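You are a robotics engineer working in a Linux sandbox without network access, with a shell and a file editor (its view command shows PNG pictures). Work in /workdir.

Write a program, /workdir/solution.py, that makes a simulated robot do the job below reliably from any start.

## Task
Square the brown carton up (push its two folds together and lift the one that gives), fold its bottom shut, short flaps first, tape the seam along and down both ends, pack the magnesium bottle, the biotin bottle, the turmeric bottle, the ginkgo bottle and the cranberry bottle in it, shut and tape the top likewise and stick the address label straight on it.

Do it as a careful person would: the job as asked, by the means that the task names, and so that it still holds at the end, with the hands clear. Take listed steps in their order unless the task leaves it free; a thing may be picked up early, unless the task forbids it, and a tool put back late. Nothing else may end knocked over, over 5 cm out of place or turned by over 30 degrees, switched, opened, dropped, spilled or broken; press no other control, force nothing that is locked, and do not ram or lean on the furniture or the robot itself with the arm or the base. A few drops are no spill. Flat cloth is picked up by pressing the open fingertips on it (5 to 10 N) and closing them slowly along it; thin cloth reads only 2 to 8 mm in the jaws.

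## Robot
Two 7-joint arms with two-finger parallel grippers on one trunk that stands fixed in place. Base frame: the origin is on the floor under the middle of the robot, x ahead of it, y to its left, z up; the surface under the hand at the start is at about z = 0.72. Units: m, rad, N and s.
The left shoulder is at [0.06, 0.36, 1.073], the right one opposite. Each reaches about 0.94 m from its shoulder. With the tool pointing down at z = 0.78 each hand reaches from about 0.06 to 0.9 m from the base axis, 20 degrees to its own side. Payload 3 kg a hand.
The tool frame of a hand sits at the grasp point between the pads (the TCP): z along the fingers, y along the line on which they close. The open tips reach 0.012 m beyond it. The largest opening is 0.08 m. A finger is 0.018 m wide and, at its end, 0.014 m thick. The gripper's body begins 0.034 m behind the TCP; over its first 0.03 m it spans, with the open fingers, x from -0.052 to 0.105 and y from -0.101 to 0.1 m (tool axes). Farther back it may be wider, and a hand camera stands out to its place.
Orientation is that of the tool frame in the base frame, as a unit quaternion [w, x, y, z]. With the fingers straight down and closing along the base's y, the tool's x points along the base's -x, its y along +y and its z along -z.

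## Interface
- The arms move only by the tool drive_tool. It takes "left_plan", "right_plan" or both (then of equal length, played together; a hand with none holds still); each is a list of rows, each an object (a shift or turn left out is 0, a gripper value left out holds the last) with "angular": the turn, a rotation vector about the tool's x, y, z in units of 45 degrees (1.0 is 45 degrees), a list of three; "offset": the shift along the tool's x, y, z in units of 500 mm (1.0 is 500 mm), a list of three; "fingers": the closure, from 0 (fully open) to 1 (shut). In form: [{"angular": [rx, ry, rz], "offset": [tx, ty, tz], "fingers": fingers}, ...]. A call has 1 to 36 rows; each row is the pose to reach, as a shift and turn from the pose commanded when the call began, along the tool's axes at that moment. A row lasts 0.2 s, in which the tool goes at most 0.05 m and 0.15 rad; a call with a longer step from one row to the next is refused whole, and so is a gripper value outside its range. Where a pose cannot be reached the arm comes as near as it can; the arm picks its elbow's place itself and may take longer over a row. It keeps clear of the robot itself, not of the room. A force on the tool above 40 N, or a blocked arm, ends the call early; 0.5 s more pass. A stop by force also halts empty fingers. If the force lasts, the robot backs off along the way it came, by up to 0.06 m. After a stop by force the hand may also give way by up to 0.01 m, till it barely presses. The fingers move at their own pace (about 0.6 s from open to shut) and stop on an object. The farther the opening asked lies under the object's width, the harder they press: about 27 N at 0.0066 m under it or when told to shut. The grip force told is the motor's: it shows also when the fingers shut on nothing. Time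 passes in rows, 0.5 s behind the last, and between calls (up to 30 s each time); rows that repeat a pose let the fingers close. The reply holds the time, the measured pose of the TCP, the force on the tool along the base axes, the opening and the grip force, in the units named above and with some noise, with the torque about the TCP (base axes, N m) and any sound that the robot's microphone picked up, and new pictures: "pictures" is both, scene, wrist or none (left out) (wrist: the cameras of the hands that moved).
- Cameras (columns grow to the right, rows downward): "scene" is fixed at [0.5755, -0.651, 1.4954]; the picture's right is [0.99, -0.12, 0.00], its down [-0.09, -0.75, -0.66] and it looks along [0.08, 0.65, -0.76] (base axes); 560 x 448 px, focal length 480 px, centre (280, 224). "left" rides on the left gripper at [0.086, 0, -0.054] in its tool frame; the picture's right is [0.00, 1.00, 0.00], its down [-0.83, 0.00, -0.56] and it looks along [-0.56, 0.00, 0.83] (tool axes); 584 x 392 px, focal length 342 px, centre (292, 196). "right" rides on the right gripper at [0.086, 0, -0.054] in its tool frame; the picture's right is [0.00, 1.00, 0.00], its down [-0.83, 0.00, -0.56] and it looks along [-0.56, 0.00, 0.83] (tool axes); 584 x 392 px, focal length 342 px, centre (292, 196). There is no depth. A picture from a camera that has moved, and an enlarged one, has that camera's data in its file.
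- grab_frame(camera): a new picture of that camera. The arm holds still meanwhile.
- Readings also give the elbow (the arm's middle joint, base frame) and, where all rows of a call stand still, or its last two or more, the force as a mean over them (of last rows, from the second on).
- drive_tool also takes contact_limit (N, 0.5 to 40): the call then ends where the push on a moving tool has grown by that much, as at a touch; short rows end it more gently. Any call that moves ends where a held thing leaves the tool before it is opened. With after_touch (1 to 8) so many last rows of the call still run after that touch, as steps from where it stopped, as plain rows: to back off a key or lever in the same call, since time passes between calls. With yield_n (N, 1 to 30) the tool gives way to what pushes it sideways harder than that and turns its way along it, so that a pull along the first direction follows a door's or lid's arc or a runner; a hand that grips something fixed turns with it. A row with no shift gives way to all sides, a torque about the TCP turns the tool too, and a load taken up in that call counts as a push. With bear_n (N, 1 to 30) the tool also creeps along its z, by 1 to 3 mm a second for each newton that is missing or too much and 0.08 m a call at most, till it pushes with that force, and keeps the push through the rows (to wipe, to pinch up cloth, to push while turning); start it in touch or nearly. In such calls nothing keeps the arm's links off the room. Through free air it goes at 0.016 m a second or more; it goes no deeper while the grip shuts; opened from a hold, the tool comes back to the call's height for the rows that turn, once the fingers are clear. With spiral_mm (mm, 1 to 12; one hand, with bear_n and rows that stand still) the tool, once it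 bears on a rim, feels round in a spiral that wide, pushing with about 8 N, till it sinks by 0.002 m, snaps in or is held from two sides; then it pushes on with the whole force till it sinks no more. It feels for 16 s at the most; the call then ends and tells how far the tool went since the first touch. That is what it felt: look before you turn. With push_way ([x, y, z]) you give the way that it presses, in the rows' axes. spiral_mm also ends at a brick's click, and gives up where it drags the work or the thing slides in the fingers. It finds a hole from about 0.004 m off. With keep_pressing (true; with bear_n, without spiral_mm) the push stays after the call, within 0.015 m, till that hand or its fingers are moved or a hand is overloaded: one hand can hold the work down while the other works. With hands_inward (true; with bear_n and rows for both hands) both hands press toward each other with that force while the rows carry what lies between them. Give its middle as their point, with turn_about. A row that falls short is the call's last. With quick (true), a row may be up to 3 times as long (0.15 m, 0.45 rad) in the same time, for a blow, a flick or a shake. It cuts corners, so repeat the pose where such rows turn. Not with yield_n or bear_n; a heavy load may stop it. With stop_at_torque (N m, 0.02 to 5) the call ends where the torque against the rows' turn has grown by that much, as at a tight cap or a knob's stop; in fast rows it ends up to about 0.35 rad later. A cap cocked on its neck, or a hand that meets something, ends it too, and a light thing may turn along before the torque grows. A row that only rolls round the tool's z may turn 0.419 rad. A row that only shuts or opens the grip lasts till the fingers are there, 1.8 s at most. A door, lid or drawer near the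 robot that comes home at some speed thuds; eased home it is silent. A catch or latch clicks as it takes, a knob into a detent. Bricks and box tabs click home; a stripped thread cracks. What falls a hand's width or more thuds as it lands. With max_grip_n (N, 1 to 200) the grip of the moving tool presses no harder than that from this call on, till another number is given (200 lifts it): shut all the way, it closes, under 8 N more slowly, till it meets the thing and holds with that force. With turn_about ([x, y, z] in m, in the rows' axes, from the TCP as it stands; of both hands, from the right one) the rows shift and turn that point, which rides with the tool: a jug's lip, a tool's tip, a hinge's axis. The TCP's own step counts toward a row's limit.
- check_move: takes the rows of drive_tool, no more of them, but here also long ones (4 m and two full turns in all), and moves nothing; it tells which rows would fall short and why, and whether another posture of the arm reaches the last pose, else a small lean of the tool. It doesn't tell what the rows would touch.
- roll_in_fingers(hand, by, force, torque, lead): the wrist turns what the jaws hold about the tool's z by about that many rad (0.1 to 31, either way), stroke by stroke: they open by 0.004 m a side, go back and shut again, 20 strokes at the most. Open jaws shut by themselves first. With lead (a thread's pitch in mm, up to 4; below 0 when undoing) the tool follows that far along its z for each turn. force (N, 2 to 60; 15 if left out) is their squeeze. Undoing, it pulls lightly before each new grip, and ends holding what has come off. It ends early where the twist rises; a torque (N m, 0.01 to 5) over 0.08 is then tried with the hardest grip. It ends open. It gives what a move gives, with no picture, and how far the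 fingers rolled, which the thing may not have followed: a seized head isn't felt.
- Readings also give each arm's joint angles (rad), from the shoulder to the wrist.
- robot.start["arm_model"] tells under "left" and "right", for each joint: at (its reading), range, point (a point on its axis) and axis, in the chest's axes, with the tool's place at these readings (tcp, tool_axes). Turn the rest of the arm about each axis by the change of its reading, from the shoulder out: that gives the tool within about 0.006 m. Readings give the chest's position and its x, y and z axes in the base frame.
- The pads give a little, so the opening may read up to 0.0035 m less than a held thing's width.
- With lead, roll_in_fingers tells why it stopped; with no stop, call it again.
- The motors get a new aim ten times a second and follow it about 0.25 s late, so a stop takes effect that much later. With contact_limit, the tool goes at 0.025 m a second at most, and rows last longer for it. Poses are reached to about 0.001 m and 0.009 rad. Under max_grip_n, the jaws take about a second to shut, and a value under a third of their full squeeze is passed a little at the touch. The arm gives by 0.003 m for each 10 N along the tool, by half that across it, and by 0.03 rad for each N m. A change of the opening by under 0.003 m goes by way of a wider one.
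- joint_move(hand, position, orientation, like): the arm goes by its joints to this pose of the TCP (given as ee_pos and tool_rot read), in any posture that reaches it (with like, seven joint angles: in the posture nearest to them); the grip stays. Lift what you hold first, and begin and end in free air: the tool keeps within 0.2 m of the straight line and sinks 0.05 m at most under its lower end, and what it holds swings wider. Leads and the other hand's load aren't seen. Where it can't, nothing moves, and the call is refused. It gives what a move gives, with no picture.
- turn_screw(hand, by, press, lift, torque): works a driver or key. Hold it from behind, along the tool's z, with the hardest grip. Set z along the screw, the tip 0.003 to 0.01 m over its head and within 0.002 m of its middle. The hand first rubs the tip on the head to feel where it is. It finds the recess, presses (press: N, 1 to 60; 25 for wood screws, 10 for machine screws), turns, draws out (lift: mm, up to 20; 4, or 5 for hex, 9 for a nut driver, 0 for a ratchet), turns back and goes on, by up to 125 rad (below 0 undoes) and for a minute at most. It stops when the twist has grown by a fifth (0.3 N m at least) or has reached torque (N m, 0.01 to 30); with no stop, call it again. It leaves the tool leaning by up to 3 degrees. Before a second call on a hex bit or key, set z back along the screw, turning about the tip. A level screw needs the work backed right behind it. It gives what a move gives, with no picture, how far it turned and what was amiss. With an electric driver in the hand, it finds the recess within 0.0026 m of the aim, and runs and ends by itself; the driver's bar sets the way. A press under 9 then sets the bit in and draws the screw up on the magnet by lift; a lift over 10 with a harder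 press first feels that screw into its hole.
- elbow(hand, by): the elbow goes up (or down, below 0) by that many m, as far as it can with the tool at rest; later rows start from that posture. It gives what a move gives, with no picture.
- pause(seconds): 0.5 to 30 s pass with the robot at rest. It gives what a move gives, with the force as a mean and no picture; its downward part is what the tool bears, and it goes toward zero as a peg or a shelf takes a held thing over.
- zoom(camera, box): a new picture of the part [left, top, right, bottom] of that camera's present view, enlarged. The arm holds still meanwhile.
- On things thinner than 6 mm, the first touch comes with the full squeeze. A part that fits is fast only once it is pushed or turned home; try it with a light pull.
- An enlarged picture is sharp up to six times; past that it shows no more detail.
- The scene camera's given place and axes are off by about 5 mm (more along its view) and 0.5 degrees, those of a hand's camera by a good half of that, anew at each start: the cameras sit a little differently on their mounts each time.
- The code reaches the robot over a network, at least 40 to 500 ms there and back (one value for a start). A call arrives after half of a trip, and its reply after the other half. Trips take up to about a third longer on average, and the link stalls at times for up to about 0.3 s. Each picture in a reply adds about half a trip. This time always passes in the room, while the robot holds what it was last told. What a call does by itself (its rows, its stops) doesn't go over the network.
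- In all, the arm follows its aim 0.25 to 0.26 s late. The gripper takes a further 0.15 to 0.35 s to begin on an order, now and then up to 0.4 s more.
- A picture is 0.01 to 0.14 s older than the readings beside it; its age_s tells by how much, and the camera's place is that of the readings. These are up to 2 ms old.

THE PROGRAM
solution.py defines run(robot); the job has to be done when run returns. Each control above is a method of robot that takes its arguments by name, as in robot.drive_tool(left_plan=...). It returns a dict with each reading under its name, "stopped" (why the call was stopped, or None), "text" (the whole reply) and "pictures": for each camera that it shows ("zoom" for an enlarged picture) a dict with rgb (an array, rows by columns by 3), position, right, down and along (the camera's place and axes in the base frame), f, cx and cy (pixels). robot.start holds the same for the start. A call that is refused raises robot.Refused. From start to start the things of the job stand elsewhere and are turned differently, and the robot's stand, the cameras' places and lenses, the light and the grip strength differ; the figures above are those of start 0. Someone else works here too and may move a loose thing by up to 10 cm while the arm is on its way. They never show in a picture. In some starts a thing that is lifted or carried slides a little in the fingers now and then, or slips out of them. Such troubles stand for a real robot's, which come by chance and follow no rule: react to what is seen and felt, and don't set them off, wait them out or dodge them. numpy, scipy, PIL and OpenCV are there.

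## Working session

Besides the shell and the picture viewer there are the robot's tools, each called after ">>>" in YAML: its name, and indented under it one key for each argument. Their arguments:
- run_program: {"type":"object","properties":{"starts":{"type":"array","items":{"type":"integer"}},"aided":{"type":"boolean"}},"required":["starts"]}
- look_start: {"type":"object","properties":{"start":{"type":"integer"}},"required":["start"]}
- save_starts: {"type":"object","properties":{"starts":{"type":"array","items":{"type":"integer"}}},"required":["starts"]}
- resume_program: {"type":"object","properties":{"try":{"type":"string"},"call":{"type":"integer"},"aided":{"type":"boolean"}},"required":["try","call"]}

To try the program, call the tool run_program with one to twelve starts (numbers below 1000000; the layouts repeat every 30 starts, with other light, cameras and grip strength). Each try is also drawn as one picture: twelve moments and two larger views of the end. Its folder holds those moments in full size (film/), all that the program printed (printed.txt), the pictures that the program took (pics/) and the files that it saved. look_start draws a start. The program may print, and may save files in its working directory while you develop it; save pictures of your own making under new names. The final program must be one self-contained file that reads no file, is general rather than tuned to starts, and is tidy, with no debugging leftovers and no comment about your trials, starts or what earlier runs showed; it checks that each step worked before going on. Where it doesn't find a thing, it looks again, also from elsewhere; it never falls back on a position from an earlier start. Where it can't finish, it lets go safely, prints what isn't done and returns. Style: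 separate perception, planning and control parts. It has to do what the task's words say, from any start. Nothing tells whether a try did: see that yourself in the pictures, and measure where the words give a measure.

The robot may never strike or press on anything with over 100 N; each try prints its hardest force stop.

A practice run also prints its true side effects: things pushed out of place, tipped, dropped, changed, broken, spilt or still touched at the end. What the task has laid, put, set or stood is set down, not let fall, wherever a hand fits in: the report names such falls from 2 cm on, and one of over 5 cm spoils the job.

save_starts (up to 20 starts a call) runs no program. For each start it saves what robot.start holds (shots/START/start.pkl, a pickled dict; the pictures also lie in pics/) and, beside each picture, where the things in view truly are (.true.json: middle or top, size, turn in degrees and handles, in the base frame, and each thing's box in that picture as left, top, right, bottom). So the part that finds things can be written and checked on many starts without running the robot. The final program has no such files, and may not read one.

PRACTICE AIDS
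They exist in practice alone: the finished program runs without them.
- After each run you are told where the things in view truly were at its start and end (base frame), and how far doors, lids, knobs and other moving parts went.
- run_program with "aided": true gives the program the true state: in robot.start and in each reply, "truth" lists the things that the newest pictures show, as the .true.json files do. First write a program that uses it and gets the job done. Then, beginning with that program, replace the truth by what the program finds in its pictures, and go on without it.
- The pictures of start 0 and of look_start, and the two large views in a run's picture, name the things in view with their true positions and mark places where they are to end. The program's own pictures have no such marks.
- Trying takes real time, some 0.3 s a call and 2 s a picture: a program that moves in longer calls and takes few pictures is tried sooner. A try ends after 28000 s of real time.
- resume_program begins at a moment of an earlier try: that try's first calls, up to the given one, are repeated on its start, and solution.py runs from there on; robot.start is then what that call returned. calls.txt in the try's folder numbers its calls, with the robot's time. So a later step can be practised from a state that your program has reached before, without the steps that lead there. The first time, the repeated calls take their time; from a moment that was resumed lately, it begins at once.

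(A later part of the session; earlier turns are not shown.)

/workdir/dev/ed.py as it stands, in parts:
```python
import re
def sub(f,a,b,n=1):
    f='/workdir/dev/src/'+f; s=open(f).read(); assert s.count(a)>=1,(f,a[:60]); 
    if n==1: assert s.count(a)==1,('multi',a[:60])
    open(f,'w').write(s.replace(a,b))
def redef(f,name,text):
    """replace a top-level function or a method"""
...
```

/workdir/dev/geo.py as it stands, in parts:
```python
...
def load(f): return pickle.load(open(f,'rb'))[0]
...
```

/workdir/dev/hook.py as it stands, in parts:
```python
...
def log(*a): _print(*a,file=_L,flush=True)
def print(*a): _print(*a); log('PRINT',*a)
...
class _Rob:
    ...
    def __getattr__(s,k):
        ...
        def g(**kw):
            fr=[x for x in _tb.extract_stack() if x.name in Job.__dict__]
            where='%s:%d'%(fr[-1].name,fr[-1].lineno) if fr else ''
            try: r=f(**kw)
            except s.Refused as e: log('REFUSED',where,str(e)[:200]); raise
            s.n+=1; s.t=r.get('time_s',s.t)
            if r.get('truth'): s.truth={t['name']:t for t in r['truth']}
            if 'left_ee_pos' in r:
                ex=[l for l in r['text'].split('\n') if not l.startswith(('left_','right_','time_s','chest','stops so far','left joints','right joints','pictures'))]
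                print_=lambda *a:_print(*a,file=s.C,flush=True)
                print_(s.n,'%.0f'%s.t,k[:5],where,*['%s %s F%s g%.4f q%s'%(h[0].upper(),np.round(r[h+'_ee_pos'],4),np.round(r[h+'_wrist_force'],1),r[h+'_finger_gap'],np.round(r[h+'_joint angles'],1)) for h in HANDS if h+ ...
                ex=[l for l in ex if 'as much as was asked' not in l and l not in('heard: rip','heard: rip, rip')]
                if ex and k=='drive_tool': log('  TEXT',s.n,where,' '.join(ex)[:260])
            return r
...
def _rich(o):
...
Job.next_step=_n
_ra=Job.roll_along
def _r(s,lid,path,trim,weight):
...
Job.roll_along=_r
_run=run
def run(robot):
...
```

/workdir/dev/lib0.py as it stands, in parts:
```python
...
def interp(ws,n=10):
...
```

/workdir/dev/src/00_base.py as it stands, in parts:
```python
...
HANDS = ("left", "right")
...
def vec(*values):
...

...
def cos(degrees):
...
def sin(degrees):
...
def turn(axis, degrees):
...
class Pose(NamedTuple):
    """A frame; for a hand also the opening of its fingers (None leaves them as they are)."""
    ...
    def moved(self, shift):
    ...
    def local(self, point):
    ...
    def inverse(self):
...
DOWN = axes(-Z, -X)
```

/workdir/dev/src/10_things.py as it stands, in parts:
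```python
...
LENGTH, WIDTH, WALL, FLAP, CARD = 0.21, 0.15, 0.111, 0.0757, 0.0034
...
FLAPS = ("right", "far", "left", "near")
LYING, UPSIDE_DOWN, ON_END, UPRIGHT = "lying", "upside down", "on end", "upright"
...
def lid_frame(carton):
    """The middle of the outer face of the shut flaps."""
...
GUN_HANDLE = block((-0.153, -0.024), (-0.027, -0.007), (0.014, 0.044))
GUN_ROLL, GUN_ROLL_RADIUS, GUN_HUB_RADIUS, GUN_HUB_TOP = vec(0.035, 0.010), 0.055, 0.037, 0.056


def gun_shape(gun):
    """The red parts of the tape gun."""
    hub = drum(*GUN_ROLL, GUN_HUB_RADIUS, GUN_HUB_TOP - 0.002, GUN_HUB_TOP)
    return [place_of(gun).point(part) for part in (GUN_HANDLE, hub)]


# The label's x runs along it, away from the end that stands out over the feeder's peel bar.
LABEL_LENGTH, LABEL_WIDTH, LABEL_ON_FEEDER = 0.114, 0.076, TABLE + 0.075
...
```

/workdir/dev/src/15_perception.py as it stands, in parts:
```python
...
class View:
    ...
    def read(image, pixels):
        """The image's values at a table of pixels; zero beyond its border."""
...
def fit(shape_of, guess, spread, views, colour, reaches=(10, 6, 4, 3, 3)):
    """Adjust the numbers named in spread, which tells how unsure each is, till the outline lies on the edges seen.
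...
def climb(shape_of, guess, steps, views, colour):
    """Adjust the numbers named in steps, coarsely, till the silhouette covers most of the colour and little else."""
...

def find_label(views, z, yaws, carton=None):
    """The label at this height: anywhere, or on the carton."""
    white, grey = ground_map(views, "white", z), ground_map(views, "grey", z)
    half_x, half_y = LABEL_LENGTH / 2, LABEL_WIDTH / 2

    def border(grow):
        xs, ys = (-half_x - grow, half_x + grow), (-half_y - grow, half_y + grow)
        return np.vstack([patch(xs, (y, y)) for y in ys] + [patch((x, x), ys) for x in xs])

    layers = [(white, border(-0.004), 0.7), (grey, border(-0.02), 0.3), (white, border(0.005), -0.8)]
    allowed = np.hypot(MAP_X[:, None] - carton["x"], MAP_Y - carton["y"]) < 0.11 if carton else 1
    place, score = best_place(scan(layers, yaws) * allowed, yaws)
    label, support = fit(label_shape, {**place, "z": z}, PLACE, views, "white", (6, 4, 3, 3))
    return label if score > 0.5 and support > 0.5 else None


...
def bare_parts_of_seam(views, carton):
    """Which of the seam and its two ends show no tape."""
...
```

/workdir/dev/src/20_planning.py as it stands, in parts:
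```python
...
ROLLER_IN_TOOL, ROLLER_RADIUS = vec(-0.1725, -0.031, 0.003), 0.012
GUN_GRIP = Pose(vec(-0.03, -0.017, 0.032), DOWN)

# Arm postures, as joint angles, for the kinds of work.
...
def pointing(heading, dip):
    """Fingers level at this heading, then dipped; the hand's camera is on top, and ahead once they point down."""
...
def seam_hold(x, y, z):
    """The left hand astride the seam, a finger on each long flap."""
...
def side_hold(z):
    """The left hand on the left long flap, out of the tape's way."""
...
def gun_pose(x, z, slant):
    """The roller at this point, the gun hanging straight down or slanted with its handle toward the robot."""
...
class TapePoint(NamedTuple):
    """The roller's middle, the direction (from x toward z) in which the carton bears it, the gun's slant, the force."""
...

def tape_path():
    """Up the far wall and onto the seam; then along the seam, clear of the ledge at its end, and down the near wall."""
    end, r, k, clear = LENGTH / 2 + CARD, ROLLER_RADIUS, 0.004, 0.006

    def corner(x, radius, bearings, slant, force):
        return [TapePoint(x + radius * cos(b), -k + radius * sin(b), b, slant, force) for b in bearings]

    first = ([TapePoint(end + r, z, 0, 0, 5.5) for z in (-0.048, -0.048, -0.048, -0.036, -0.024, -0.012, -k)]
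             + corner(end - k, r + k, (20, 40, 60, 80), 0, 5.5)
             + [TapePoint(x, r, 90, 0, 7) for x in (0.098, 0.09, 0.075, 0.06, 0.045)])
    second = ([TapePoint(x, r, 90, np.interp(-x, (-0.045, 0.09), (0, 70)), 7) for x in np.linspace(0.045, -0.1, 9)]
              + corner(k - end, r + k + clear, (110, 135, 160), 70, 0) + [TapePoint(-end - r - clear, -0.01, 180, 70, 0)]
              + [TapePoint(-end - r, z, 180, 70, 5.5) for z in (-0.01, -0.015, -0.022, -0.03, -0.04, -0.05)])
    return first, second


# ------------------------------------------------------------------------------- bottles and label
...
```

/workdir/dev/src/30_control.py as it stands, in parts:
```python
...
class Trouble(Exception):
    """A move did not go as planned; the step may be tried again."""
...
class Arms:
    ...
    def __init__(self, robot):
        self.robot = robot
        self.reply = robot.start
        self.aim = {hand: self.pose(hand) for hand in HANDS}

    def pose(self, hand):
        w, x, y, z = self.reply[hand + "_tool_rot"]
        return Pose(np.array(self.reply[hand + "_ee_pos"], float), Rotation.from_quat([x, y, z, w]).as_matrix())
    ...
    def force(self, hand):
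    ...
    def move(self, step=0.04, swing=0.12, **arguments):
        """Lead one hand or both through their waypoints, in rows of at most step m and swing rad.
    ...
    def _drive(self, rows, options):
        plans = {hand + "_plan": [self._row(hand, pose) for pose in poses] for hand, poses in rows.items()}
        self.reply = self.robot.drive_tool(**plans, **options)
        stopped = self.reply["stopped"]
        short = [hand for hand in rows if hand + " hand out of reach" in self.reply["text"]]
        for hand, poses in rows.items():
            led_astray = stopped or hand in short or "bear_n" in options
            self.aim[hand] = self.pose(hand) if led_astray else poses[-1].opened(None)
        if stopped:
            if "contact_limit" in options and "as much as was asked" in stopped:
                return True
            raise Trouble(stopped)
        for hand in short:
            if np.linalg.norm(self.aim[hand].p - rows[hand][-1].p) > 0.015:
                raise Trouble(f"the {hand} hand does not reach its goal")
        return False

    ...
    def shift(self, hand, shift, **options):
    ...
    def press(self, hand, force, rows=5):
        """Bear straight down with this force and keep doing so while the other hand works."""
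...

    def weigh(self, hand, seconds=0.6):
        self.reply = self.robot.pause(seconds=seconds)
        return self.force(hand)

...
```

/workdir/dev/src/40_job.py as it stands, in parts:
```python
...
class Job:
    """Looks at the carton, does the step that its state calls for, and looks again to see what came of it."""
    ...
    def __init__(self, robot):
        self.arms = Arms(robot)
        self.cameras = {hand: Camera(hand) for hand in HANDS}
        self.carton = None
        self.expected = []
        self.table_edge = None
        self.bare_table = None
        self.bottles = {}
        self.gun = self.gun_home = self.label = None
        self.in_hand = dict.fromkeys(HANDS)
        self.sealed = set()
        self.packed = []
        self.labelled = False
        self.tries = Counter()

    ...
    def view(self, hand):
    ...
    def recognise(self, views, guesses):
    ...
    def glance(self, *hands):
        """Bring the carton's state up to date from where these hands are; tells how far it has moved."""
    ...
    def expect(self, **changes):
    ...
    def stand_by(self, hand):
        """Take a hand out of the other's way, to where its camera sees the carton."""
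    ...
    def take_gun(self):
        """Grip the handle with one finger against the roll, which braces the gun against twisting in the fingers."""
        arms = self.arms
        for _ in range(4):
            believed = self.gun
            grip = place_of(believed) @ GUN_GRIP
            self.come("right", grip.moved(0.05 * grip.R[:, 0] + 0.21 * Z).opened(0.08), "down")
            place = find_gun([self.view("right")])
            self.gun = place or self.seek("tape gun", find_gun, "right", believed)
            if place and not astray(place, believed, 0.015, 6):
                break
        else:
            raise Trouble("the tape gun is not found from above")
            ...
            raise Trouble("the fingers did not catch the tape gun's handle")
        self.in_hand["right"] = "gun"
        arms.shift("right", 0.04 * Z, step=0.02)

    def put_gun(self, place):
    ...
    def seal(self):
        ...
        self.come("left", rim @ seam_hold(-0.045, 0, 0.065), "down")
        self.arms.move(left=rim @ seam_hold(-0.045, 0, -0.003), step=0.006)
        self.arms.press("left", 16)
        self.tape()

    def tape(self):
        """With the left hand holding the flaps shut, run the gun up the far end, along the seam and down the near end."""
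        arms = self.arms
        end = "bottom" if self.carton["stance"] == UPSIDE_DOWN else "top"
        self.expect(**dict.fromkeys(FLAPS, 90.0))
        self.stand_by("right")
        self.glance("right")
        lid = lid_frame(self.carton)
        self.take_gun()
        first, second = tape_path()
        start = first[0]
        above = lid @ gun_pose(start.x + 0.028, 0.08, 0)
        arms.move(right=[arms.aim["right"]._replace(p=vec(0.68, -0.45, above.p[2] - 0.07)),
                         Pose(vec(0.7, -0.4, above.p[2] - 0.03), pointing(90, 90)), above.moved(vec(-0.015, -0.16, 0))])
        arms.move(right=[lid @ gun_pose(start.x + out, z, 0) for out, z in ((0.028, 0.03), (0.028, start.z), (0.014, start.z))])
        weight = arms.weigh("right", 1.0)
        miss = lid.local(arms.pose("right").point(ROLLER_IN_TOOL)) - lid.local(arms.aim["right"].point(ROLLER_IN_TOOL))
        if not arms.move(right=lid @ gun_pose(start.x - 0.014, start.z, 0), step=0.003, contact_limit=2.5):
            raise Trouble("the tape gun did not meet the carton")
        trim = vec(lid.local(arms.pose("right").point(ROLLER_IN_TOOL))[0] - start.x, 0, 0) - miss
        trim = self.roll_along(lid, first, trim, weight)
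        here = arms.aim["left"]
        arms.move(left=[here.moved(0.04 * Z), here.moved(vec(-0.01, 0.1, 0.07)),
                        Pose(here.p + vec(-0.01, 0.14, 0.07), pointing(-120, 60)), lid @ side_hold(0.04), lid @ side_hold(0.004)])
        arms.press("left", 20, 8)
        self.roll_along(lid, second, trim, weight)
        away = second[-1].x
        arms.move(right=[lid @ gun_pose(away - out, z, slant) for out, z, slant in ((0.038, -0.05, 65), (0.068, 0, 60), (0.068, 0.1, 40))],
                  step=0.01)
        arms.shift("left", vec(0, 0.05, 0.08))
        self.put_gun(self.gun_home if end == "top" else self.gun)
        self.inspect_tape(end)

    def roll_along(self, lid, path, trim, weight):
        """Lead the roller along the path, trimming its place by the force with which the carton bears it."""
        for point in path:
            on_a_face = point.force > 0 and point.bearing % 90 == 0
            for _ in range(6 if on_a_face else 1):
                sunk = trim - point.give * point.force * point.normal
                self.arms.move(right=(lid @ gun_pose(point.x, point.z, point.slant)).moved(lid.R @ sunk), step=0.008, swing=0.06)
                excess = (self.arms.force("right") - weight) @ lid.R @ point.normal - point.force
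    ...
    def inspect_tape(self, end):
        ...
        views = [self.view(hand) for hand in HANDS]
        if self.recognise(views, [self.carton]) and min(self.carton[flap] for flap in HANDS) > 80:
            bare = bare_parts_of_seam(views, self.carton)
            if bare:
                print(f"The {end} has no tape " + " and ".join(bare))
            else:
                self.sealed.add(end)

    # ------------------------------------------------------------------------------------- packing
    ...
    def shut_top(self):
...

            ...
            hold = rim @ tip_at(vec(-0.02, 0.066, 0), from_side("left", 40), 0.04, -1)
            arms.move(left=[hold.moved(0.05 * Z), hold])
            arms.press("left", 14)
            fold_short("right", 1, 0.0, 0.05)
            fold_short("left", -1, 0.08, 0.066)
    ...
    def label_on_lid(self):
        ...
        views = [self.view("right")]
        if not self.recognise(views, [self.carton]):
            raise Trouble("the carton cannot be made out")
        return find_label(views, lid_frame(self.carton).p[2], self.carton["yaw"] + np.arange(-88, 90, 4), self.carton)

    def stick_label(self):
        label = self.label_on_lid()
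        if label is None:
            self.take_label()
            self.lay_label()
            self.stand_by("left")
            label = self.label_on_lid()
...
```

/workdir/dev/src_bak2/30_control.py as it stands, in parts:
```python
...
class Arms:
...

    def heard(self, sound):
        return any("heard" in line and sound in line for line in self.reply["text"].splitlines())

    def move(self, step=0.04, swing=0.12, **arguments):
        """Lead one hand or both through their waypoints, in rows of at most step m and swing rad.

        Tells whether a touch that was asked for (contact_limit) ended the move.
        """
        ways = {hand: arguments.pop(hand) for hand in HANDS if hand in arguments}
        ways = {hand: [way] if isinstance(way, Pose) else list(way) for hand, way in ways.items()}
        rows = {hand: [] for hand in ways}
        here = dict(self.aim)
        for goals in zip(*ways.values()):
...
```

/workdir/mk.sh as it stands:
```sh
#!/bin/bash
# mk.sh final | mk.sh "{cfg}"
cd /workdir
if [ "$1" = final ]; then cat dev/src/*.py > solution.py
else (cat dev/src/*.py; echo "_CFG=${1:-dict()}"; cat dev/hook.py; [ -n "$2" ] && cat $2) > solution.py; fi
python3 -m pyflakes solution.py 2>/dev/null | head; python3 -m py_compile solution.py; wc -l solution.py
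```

View /workdir/viz/a.png

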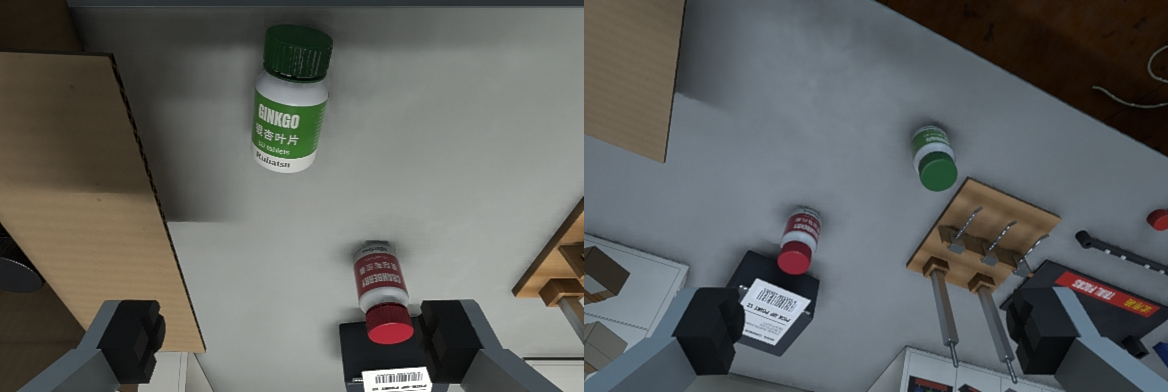

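```bash
cd /workdir; cat > /tmp/e4.py <<'E'
exec(open('/workdir/dev/ed.py').read())
redef(L,'tape_path','''
def tape_path():
    """Up the far wall; round onto the seam; along the seam, clear of the ledge at its end, and down the near wall."""
    end, r, k, clear = LENGTH / 2 + CARD, ROLLER_RADIUS, 0.004, 0.006

    def corner(x, radius, bearings, slant, force):
        return [TapePoint(x + radius * cos(b), -k + radius * sin(b), b, slant, force) for b in bearings]

    up = [TapePoint(end + r, z, 0, 0, 5.5) for z in (-0.048, -0.048, -0.04, -0.03, -0.02, -0.011)]
    onto = (corner(end - k, r + k, (2, 20, 40, 60, 80), 0, 5.5)
            + [TapePoint(x, r, 90, 0, 7) for x in (0.098, 0.09, 0.075, 0.06, 0.045)])
    along = ([TapePoint(x, r, 90, np.interp(-x, (-0.045, 0.09), (0, 70)), 7) for x in np.linspace(0.045, -0.1, 9)]
             + corner(k - end, r + k + clear, (110, 135, 160), 70, 0) + [TapePoint(-end - r - clear, -0.01, 180, 70, 0)]
             + [TapePoint(-end - r, z, 180, 70, 6) for z in (-0.01, -0.015, -0.022, -0.03, -0.04, -0.05)])
    return up, onto, along
''')
sub(T,'''# The label's x runs along it''','''def seat_shift(seat):
    """In the tool's frame: how a held thing has pivoted between the pads and sunk along the fingers."""
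    return Pose(vec(0, seat["aside"], seat["sink"]), turn(Y, seat["pivot"]))


# The label's x runs along it''')
sub(L,'''GUN_GRIP = Pose(vec(-0.03, -0.017, 0.032), DOWN)
''','')
sub(T,'''def gun_shape(gun):''','''def gun_shape(gun):''')
sub(T,'''0.055, 0.037, 0.056
''','''0.055, 0.037, 0.056
GUN_GRIP = Pose(vec(-0.03, -0.017, 0.032), DOWN)
''')
sub(P,'''def find_label(''','''def find_gun_seat(view, hand):
    """How the tape gun sits in the fingers, from its handle right under that hand's camera."""
    def shape(seat):
        handle = np.maximum(GUN_HANDLE, vec(-0.115, -1, -1))
        return [(hand @ seat_shift(seat) @ GUN_GRIP.inverse()).point(handle)]

    seat = climb(shape, {"aside": 0.0, "sink": 0.0, "pivot": 0.0}, {"sink": 0.004, "pivot": 4.0}, [view], "red")
    seat, support = fit(shape, seat, {"aside": 0.002, "sink": 0.003, "pivot": 4.0}, [view], "red", (14, 8, 4, 3))
    return seat if support > 0.4 else None


def find_label(''')
sub(C,'''        self.aim = {hand: self.pose(hand) for hand in HANDS}

''','''        self.aim = {hand: self.pose(hand) for hand in HANDS}
        self.sounds = []

''')
sub(C,'''        stopped = self.reply["stopped"]
''','''        self.sounds += [line for line in self.reply["text"].splitlines() if line.startswith("heard")]
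        stopped = self.reply["stopped"]
''')
sub(C,'''    def weigh(self''','''    def heard(self, sound):
        """Whether there was such a sound since this was last asked."""
        sounds, self.sounds = self.sounds, []
        return any(sound in line for line in sounds)

    def lean_on(self, hand, way, force):
        """Set a hand down gently at the end of its way, and keep bearing down there."""
        self.move(**{hand: way[:-1] + [way[-1].moved(0.018 * Z)]})
        self.move(**{hand: way[-1].moved(-0.002 * Z)}, step=0.005, contact_limit=6)
        self.press(hand, force, 8)

    def weigh(self''')
sub(J,'''        self.in_hand["right"] = "gun"
''','''        self.in_hand["right"] = "gun"
        self.gun_seat = find_gun_seat(self.view("right"), arms.pose("right"))
''')
sub(J,"self.gun = self.gun_home = self.label = None","self.gun = self.gun_home = self.gun_seat = self.label = None")
redef(J,'tape','''
    def tape(self):
        """With the left hand holding the flaps shut, run the gun up the far end, along the seam and down the near end."""
        arms = self.arms
        end = "bottom" if self.carton["stance"] == UPSIDE_DOWN else "top"
        self.expect(**dict.fromkeys(FLAPS, 90.0))
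        self.stand_by("right")
        self.glance("right")
        lid = lid_frame(self.carton)
        up, onto, along = tape_path()
        self.take_gun()
        arms.heard("rip")
        roller = self.hang_gun(lid, up[0])
        trim = roller.meet_wall(up[0])
        roller.follow(up, trim)
        trim = roller.follow(onto, trim)
        if not arms.heard("rip"):
            raise Trouble("the tape did not catch")
        here = arms.aim["left"]
        arms.lean_on("left", [here.moved(0.04 * Z), here.moved(vec(-0.01, 0.1, 0.07)),
                              Pose(here.p + vec(-0.01, 0.14, 0.07), pointing(-120, 60)), lid @ side_hold(0.04), lid @ side_hold(0)], 20)
        roller.follow(along, trim)
        x, z = along[-1][:2]
        arms.move(right=[roller.pose(x - 0.038, z, 65), roller.pose(x - 0.068, 0, 60)], step=0.01)
        arms.move(right=roller.pose(x - 0.068, 0.1, 40))
        self.put_gun(self.gun_home if end == "top" else self.gun)
        arms.shift("left", vec(0, 0.05, 0.08))
        self.inspect_tape(end)

    def hang_gun(self, lid, start):
        """Bring the gun, hanging, before the far wall; allow for how it has shifted in the fingers on the way."""
        arms = self.arms
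        above = lid @ gun_pose(start.x + 0.028, 0.08, 0)
        arms.move(right=[arms.aim["right"]._replace(p=vec(0.68, -0.45, above.p[2] - 0.07)),
                         Pose(vec(0.7, -0.4, above.p[2] - 0.03), pointing(90, 90)), above.moved(vec(-0.015, -0.16, 0))])
        seat = find_gun_seat(self.view("right"), arms.pose("right"))
        change = {name: seat[name] - self.gun_seat[name] if seat and self.gun_seat else 0.0 for name in ("aside", "sink", "pivot")}
        if abs(change["pivot"]) > 25:
            raise Trouble("the tape gun has turned in the fingers")
        roller = Roller(arms, lid, seat_shift(change))
        arms.move(right=[roller.pose(start.x + out, z, 0) for out, z in ((0.028, 0.03), (0.028, start.z), (0.014, start.z))])
        return roller
''')
redef(J,'roll_along','')
open('/workdir/dev/src/'+C,'a').write('''

class Roller:
    """Leads the roller of the tape gun, which the right hand holds, over the carton by feel."""

    def __init__(self, arms, lid, shift):
        self.arms, self.lid, self.shift = arms, lid, shift
        self.weight = None

    def pose(self, x, z, slant):
        return self.lid @ gun_pose(x, z, slant) @ self.shift.inverse()

    def place(self, hand_pose):
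        return self.lid.local((hand_pose @ self.shift).point(ROLLER_IN_TOOL))

    def meet_wall(self, point):
        """Touch the far wall at this point; gives the trim, by which the hand has to be led off its plan."""
        arms = self.arms
        self.weight = arms.weigh("right", 1.0)
        miss = self.place(arms.pose("right")) - self.place(arms.aim["right"])
        if not arms.move(right=self.pose(point.x - 0.018, point.z, 0), step=0.003, contact_limit=2):
            raise Trouble("the tape gun did not meet the carton")
        return vec(self.place(arms.pose("right"))[0] - point.x, 0, 0) - miss

    def follow(self, path, trim):
        """Roll along the path, mending the trim by the force with which the carton bears the roller."""
        first_trim = trim
        for point in path:
            on_a_face = point.force > 0 and point.bearing % 90 == 0
            for _ in range(7):
                sunk = trim - point.give * point.force * point.normal
                self.arms.move(right=self.pose(point.x, point.z, point.slant).moved(self.lid.R @ sunk), step=0.008, swing=0.06)
                excess = (self.arms.force("right") - self.weight) @ self.lid.R @ point.normal - point.force
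                too_light = on_a_face and point.force + excess < 4.7
                if (first_trim - trim) @ point.normal > 0.02:
                    if too_light:
                        break
                elif point.force or excess > 0:
                    trim = trim + point.normal * np.clip((1.2 if too_light else 0.5) * point.give * excess, -0.002, 0.002)
                if not too_light:
                    break
            if on_a_face and point.force + excess < 1.5:
                raise Trouble("the roller has lost the carton")
        return trim
''')
sub(C,'''                if (first_trim - trim) @ point.normal > 0.02:
                    if too_light:
                        break
                elif point.force or excess > 0:
                    trim = trim + point.normal * np.clip((1.2 if too_light else 0.5) * point.give * excess, -0.002, 0.002)
                if not too_light:
                    break
''','''                may_sink = point.force > 0 and (first_trim - trim) @ point.normal < 0.022
                trim = trim + point.normal * np.clip((1.2 if too_light else 0.5) * point.give * excess, -0.002 * may_sink, 0.002)
                if not (too_light and may_sink):
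                    break
''')
sub(J,'''        self.arms.move(left=rim @ seam_hold(-0.045, 0, -0.003), step=0.006)
        self.arms.press("left", 16)
''','''        self.arms.move(left=rim @ seam_hold(-0.045, 0, 0), step=0.006)
        self.arms.press("left", 20, 8)
''')
sub(J,'''            arms.move(left=[hold.moved(0.05 * Z), hold])
            arms.press("left", 14)
''','''            arms.lean_on("left", [hold.moved(0.05 * Z), hold], 14)
''')
sub(J,'''        if self.recognise(views, [self.carton]) and min(self.carton[flap] for flap in HANDS) > 80:
            bare = bare_parts_of_seam(views, self.carton)
            if bare:
                print(f"The {end} has no tape " + " and ".join(bare))
            else:
                self.sealed.add(end)
''','''        if not self.recognise(views, [self.carton]):
            raise Trouble("the carton cannot be made out")
        bare = bare_parts_of_seam(views, self.carton)
        if bare:
            print(f"The {end} has no tape " + " and ".join(bare))
        elif min(self.carton[flap] for flap in HANDS) < 60:
            print(f"The {end} has not stayed shut")
        else:
            self.sealed.add(end)
''')
s=open('/workdir/dev/hook.py').read()
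a=s.index('_ra=Job.roll_along'); b=s.index('_run=run')
s=s[:a]+'''_ra=Roller.follow
def _r(s,path,trim):
    n=_R.n; trim=_ra(s,path,trim); log('  roll',n,_R.n-n,len(path),(trim*1000).round(0),'grip %.0f'%s.arms.reply['right_grasp_force']); return trim
Roller.follow=_r
_gs=find_gun_seat
def find_gun_seat(v,h):
    r=_gs(v,h); t=_R.truth.get('red tape gun'); log('  seat',_R.n,r and {k:round(float(x),4) for k,x in r.items()},(h.local(t['centre'])*1000).round(1) if t else ''); return r
'''+s[b:]
s=s.replace("if x.name in Job.__dict__]","if x.name in Job.__dict__ or x.name in Roller.__dict__]")
open('/workdir/dev/hook.py','w').write(s)
E
python3 /tmp/e4.py; cat > dev/x_tape.py <<'E'

def run(robot):
    global _R
    _R=_Rob(robot); s=Job(_R); s.__dict__.update(_rich(_pk.load(open('/workdir/runs/067_start9/state156.pkl','rb')))); arms=s.arms; _R.n=176
    s.carton.update(x=0.658,y=-0.122,yaw=1.0,left=90,right=90); lid=lid_frame(s.carton); x0=tape_path()[0][0].x
    arms.move(right=[lid@gun_pose(x0+0.03,-0.048,0),lid@gun_pose(x0+0.03,0.08,0),(lid@gun_pose(x0+0.01,0.08,0)).moved(-0.16*Y)])
    find_gun_seat(s.view('right'),arms.pose('right'))
    s.put_gun({**s.gun,'x':s.gun['x']+0.0})
    s.tape(); log(s.sealed)
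E
./mk.sh "dict()" dev/x_tape.py
```

```text
1896 solution.py
```

>>> resume_program:
  try: "067_start9"
  call: 176
  aided: true

```text
start 9: the program ran to its end; ended at 470 s after 113 calls; force stops 0; side effects: none; picture: runs/070_start9/film.png
truly, at the start (base frame, m): brown carton middle [0.684, -0.042, 0.722], turned -71.0 degrees; magnesium bottle middle [0.606, 0.123, 0.764], turned -65.0 degrees; brown carton inside top [0.637, -0.058, 0.798], turned -71.0 degrees; biotin bottle middle [0.704, 0.239, 0.758], turned -109.0 degrees; turmeric bottle middle [0.715, 0.125, 0.763], turned -65.0 degrees; ginkgo bottle middle [0.79, 0.197, 0.761], turned -81.0 degrees; cranberry bottle middle [0.866, 0.064, 0.762], turned -100.0 degrees; address label middle [0.913, 0.213, 0.795], turned -111.0 degrees; display hook middle [0.721, 0.363, 0.755], turned -90.0 degrees; stand post middle [0.815, 0.375, 0.809], turned -90.0 degrees; brown carton back bottom flap middle [0.643, -0.214, 0.731], turned to 0.0 degrees (shut 90.0, open 0.0); display hook middle [0.721, 0.415, 0.755], turned -90.0 degrees; brown carton right bottom flap middle [0.657, -0.241, 0.724], turned to -0.0 degrees (shut 90.0, open 0.0); brown carton front bottom flap middle [0.595, -0.072, 0.722], turned to 0.0 degrees (shut 90.0, open 0.0); brown carton left bottom flap middle [0.589, -0.043, 0.728], turned to 0.0 degrees (shut 90.0, open 0.0); display hook middle [0.721, 0.467, 0.755], turned -90.0 degrees
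truly, at the end (base frame, m): brown carton middle [0.657, -0.039, 0.851], turned -178.0 degrees; magnesium bottle middle [0.606, 0.123, 0.764], turned -65.0 degrees; brown carton inside top [0.66, -0.116, 0.901], turned -178.0 degrees; biotin bottle middle [0.704, 0.239, 0.758], turned -109.0 degrees; turmeric bottle middle [0.715, 0.125, 0.763], turned -65.0 degrees; ginkgo bottle middle [0.79, 0.197, 0.761], turned -81.0 degrees; cranberry bottle middle [0.595, 0.226, 0.762], turned -99.0 degrees; address label middle [0.913, 0.213, 0.795], turned -111.0 degrees; brown carton left bottom flap middle [0.726, -0.112, 0.903], turned to 90.0 degrees (shut 90.0, open 0.0); brown carton left wall middle [0.764, -0.112, 0.851], turned to 87.7 degrees (shut 90.0, open 0.0); brown carton back bottom flap middle [0.656, -0.155, 0.907], turned to 89.9 degrees (shut 90.0, open 0.0); brown carton front bottom flap middle [0.659, -0.078, 0.907], turned to 90.3 degrees (shut 90.0, open 0.0); brown carton right bottom flap middle [0.588, -0.12, 0.903], turned to 90.0 degrees (shut 90.0, open 0.0); brown carton back wall middle [0.657, -0.193, 0.851], turned to 92.3 degrees (shut 90.0, open 0.0); brown carton left top flap middle [0.764, -0.112, 0.762], turned to 0.0 degrees (shut 90.0, open 0.0); brown carton right wall middle [0.55, -0.12, 0.851], turned to 87.7 degrees (shut 90.0, open 0.0)
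truly, parts that move: brown carton back bottom flap turns from 90 (shut) to 0 (open) degrees: 0 at the start, 0 to 90.1 on the way, 89.9 at the end; brown carton right bottom flap turns from 90 (shut) to 0 (open) degrees: -0 at the start, -0 to 90 on the way, 90 at the end; brown carton front bottom flap turns from 90 (shut) to 0 (open) degrees: 0 at the start, 0 to 90.3 on the way, 90.3 at the end; brown carton left bottom flap turns from 90 (shut) to 0 (open) degrees: 0 at the start, 0 to 90 on the way, 90 at the end; brown carton right wall turns from 90 (shut) to 0 (open) degrees: 87.8 at the start, 87.7 to 87.8 on the way, 87.7 at the end; brown carton back wall turns from 90 (shut) to 0 (open) degrees: 92.2 at the start, 92.2 to 92.3 on the way, 92.3 at the end; brown carton left wall turns from 90 (shut) to 0 (open) degrees: 87.8 at the start, 87.7 to 87.8 on the way, 87.7 at the end; brown carton right top flap turns from 90 (shut) to 0 (open) degrees: -0 at the start, -0 to -0 on the way, -0 at the end
```

```bash
cd /workdir; cat runs/070_start9/log.txt | cut -c1-150; grep "follow\|meet\|tape:" runs/070_start9/trace.txt | awk '{split($0,a,"F\\["); split(a[2],b,"]"); printf "%s:%s%s%s| ",$1,b[1],($0~/rip/)?" r":"",($0~/snap/)?" S":""}' | sed 's/  */ /g'
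```

```text
  seat 178 None [-41.8  17.   19.5]
  see 186 upside down x=0.658 y=-0.122 yaw=1 corner=88 right=90 far=88 left=89 near=88 sup 0.98  bbf=90 bw=92 fbf=90 lbf=90 lw=88 rbf=90 rw=88
  find_gun 189 red tape gun x=0.827 y=-0.400 yaw=11 err [-0.  0.]
  find_gun 191 red tape gun x=0.827 y=-0.400 yaw=11 err [-0.  0.]
  seat 199 {'aside': 0.0021, 'sink': -0.0003, 'pivot': -2.3478} [-27.5  17.1   2.7]
  seat 203 {'aside': 0.0022, 'sink': 0.0002, 'pivot': 2.8229} [-27.7  17.1   4.3]
  roll 206 15 6 [-12.   1.   2.] grip 20
  roll 221 12 10 [-1.  1. -2.] grip 20
  roll 236 38 19 [22.  1. -5.] grip 20
  TEXT 275 tape:1571 heard: snap
  see 289 upside down x=0.659 y=-0.117 yaw=3 corner=87 right=89 far=88 left=76 near=88 sup 0.78 err [ 2. -2.  0.] 1 bbf=90 bw=92 fbf=90 lbf=90 lw=88 r
{'bottom'}
205:| 206: 1. -0.1 -3.9| 207: 2.8 -0.8 -4.8| 208: 2.8 0.1 -4.7| 209: 3.9 0.7 -3.8| 210: 3.8 -0.1 -4. | 211: 3.1 -0.4 -4. | 212: 3.9 0.6 -4.7| 213: 4.4 0.1 -4.1| 214: 4.7 0.5 -4.4| 215: 3.8 0.7 -5.7 r| 216: 4.5 1.2 -4.5| 217: 4.3 0.5 -3.9| 218: 4. -0.1 -3.2| 219: 6.1 -0.8 -4.9| 220: 4.7 0. -3.4 r| 221: 5.5 0. -4.4| 222: 1.6 0.5 -4.1| 223:-0.5 0.6 -4.2| 224: 1.9 0.3 -2.2| 225: 0.9 0.4 -1.8| 226: 0.2 -0.7 -3.6 r| 227: 0.2 -0.6 -3.4| 228: 0. 0.4 -0.5| 229: 0.8 -0.1 3.2| 230: 0.9 -0.2 3.4 r| 231:0.5 0.5 3.5| 232:1.4 1. 5.9 r| 233: 1.5 -0.1 4.4 r| 234:-0.1 0.7 0.4| 235:-0.2 0.1 0.1| 236:-2.2 0.2 20.1| 237: 0.7 0. -4.1| 238: 0.9 -0.3 2.1| 239: 1.6 -0.2 5.1 r| 240:0.2 0.7 4.8 r| 241:1.1 0.1 3.9 r| 242: 0. -0.1 3.3 r| 243: 0.6 -0.9 2.8 r| 244:-0.1 0.1 1.2 r| 245:-1. 0.8 0.8 r| 246:-0.7 0.3 1.1 r| 247: 0. 0.2 -3.9| 248: 0.7 0. -3.9| 249: 0.7 0.3 -4.4| 250: 0.4 -0.5 -5.1| 251: 0. 0.6 -4.1| 252:-1.6 1. -3.9| 253:-3.8 0.5 -4.7 r| 254:-4.4 1. -4.5| 255:-4.4 -0.4 -3.7 r| 256:-4.5 -0.3 -3. | 257:-5.7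 -0.2 -4. | 258:-4.9 0.2 -3.6| 259:-4.9 0.7 -4.1| 260:-3.7 0. -4. | 261:-4.1 0.4 -4.2| 262:-5.3 0.7 -4.5| 263:-4. 0.3 -3.7| 264:-5.7 0.5 -3.3| 265:-3.8 -0.1 -4.1 r| 266:-4.9 0.3 -3.9| 267:-3.7 -0.2 -3.2| 268:-4.3 0.9 -4.2| 269:-3.5 -0.1 -3.7| 270:-3.5 -0.5 -4.3| 271:-4. -0.2 -4. | 272:-3.6 -0.6 -3.2| 273:-3.8 -0.1 -3.9| 274:-2. -0.5 -3.4| 275: 0.4 0.1 -3.6 S| 276: 0.6 1.6 -3.7| 282: 0.9 0.5 -0.6| 
```

```bash
cd /workdir; python3 -c "
from PIL import Image
a=[Image.open('/workdir/runs/'+n).convert('RGB') for n in ('070_start9/v288.png','070_start9/v289.png','070_start9/v178.png')]
o=Image.new('RGB',(420*3,282)); [o.paste(i.resize((420,282)),(420*k,0)) for k,i in enumerate(a)]; o.save('viz/a.png')"
```

```text
(no output)
```

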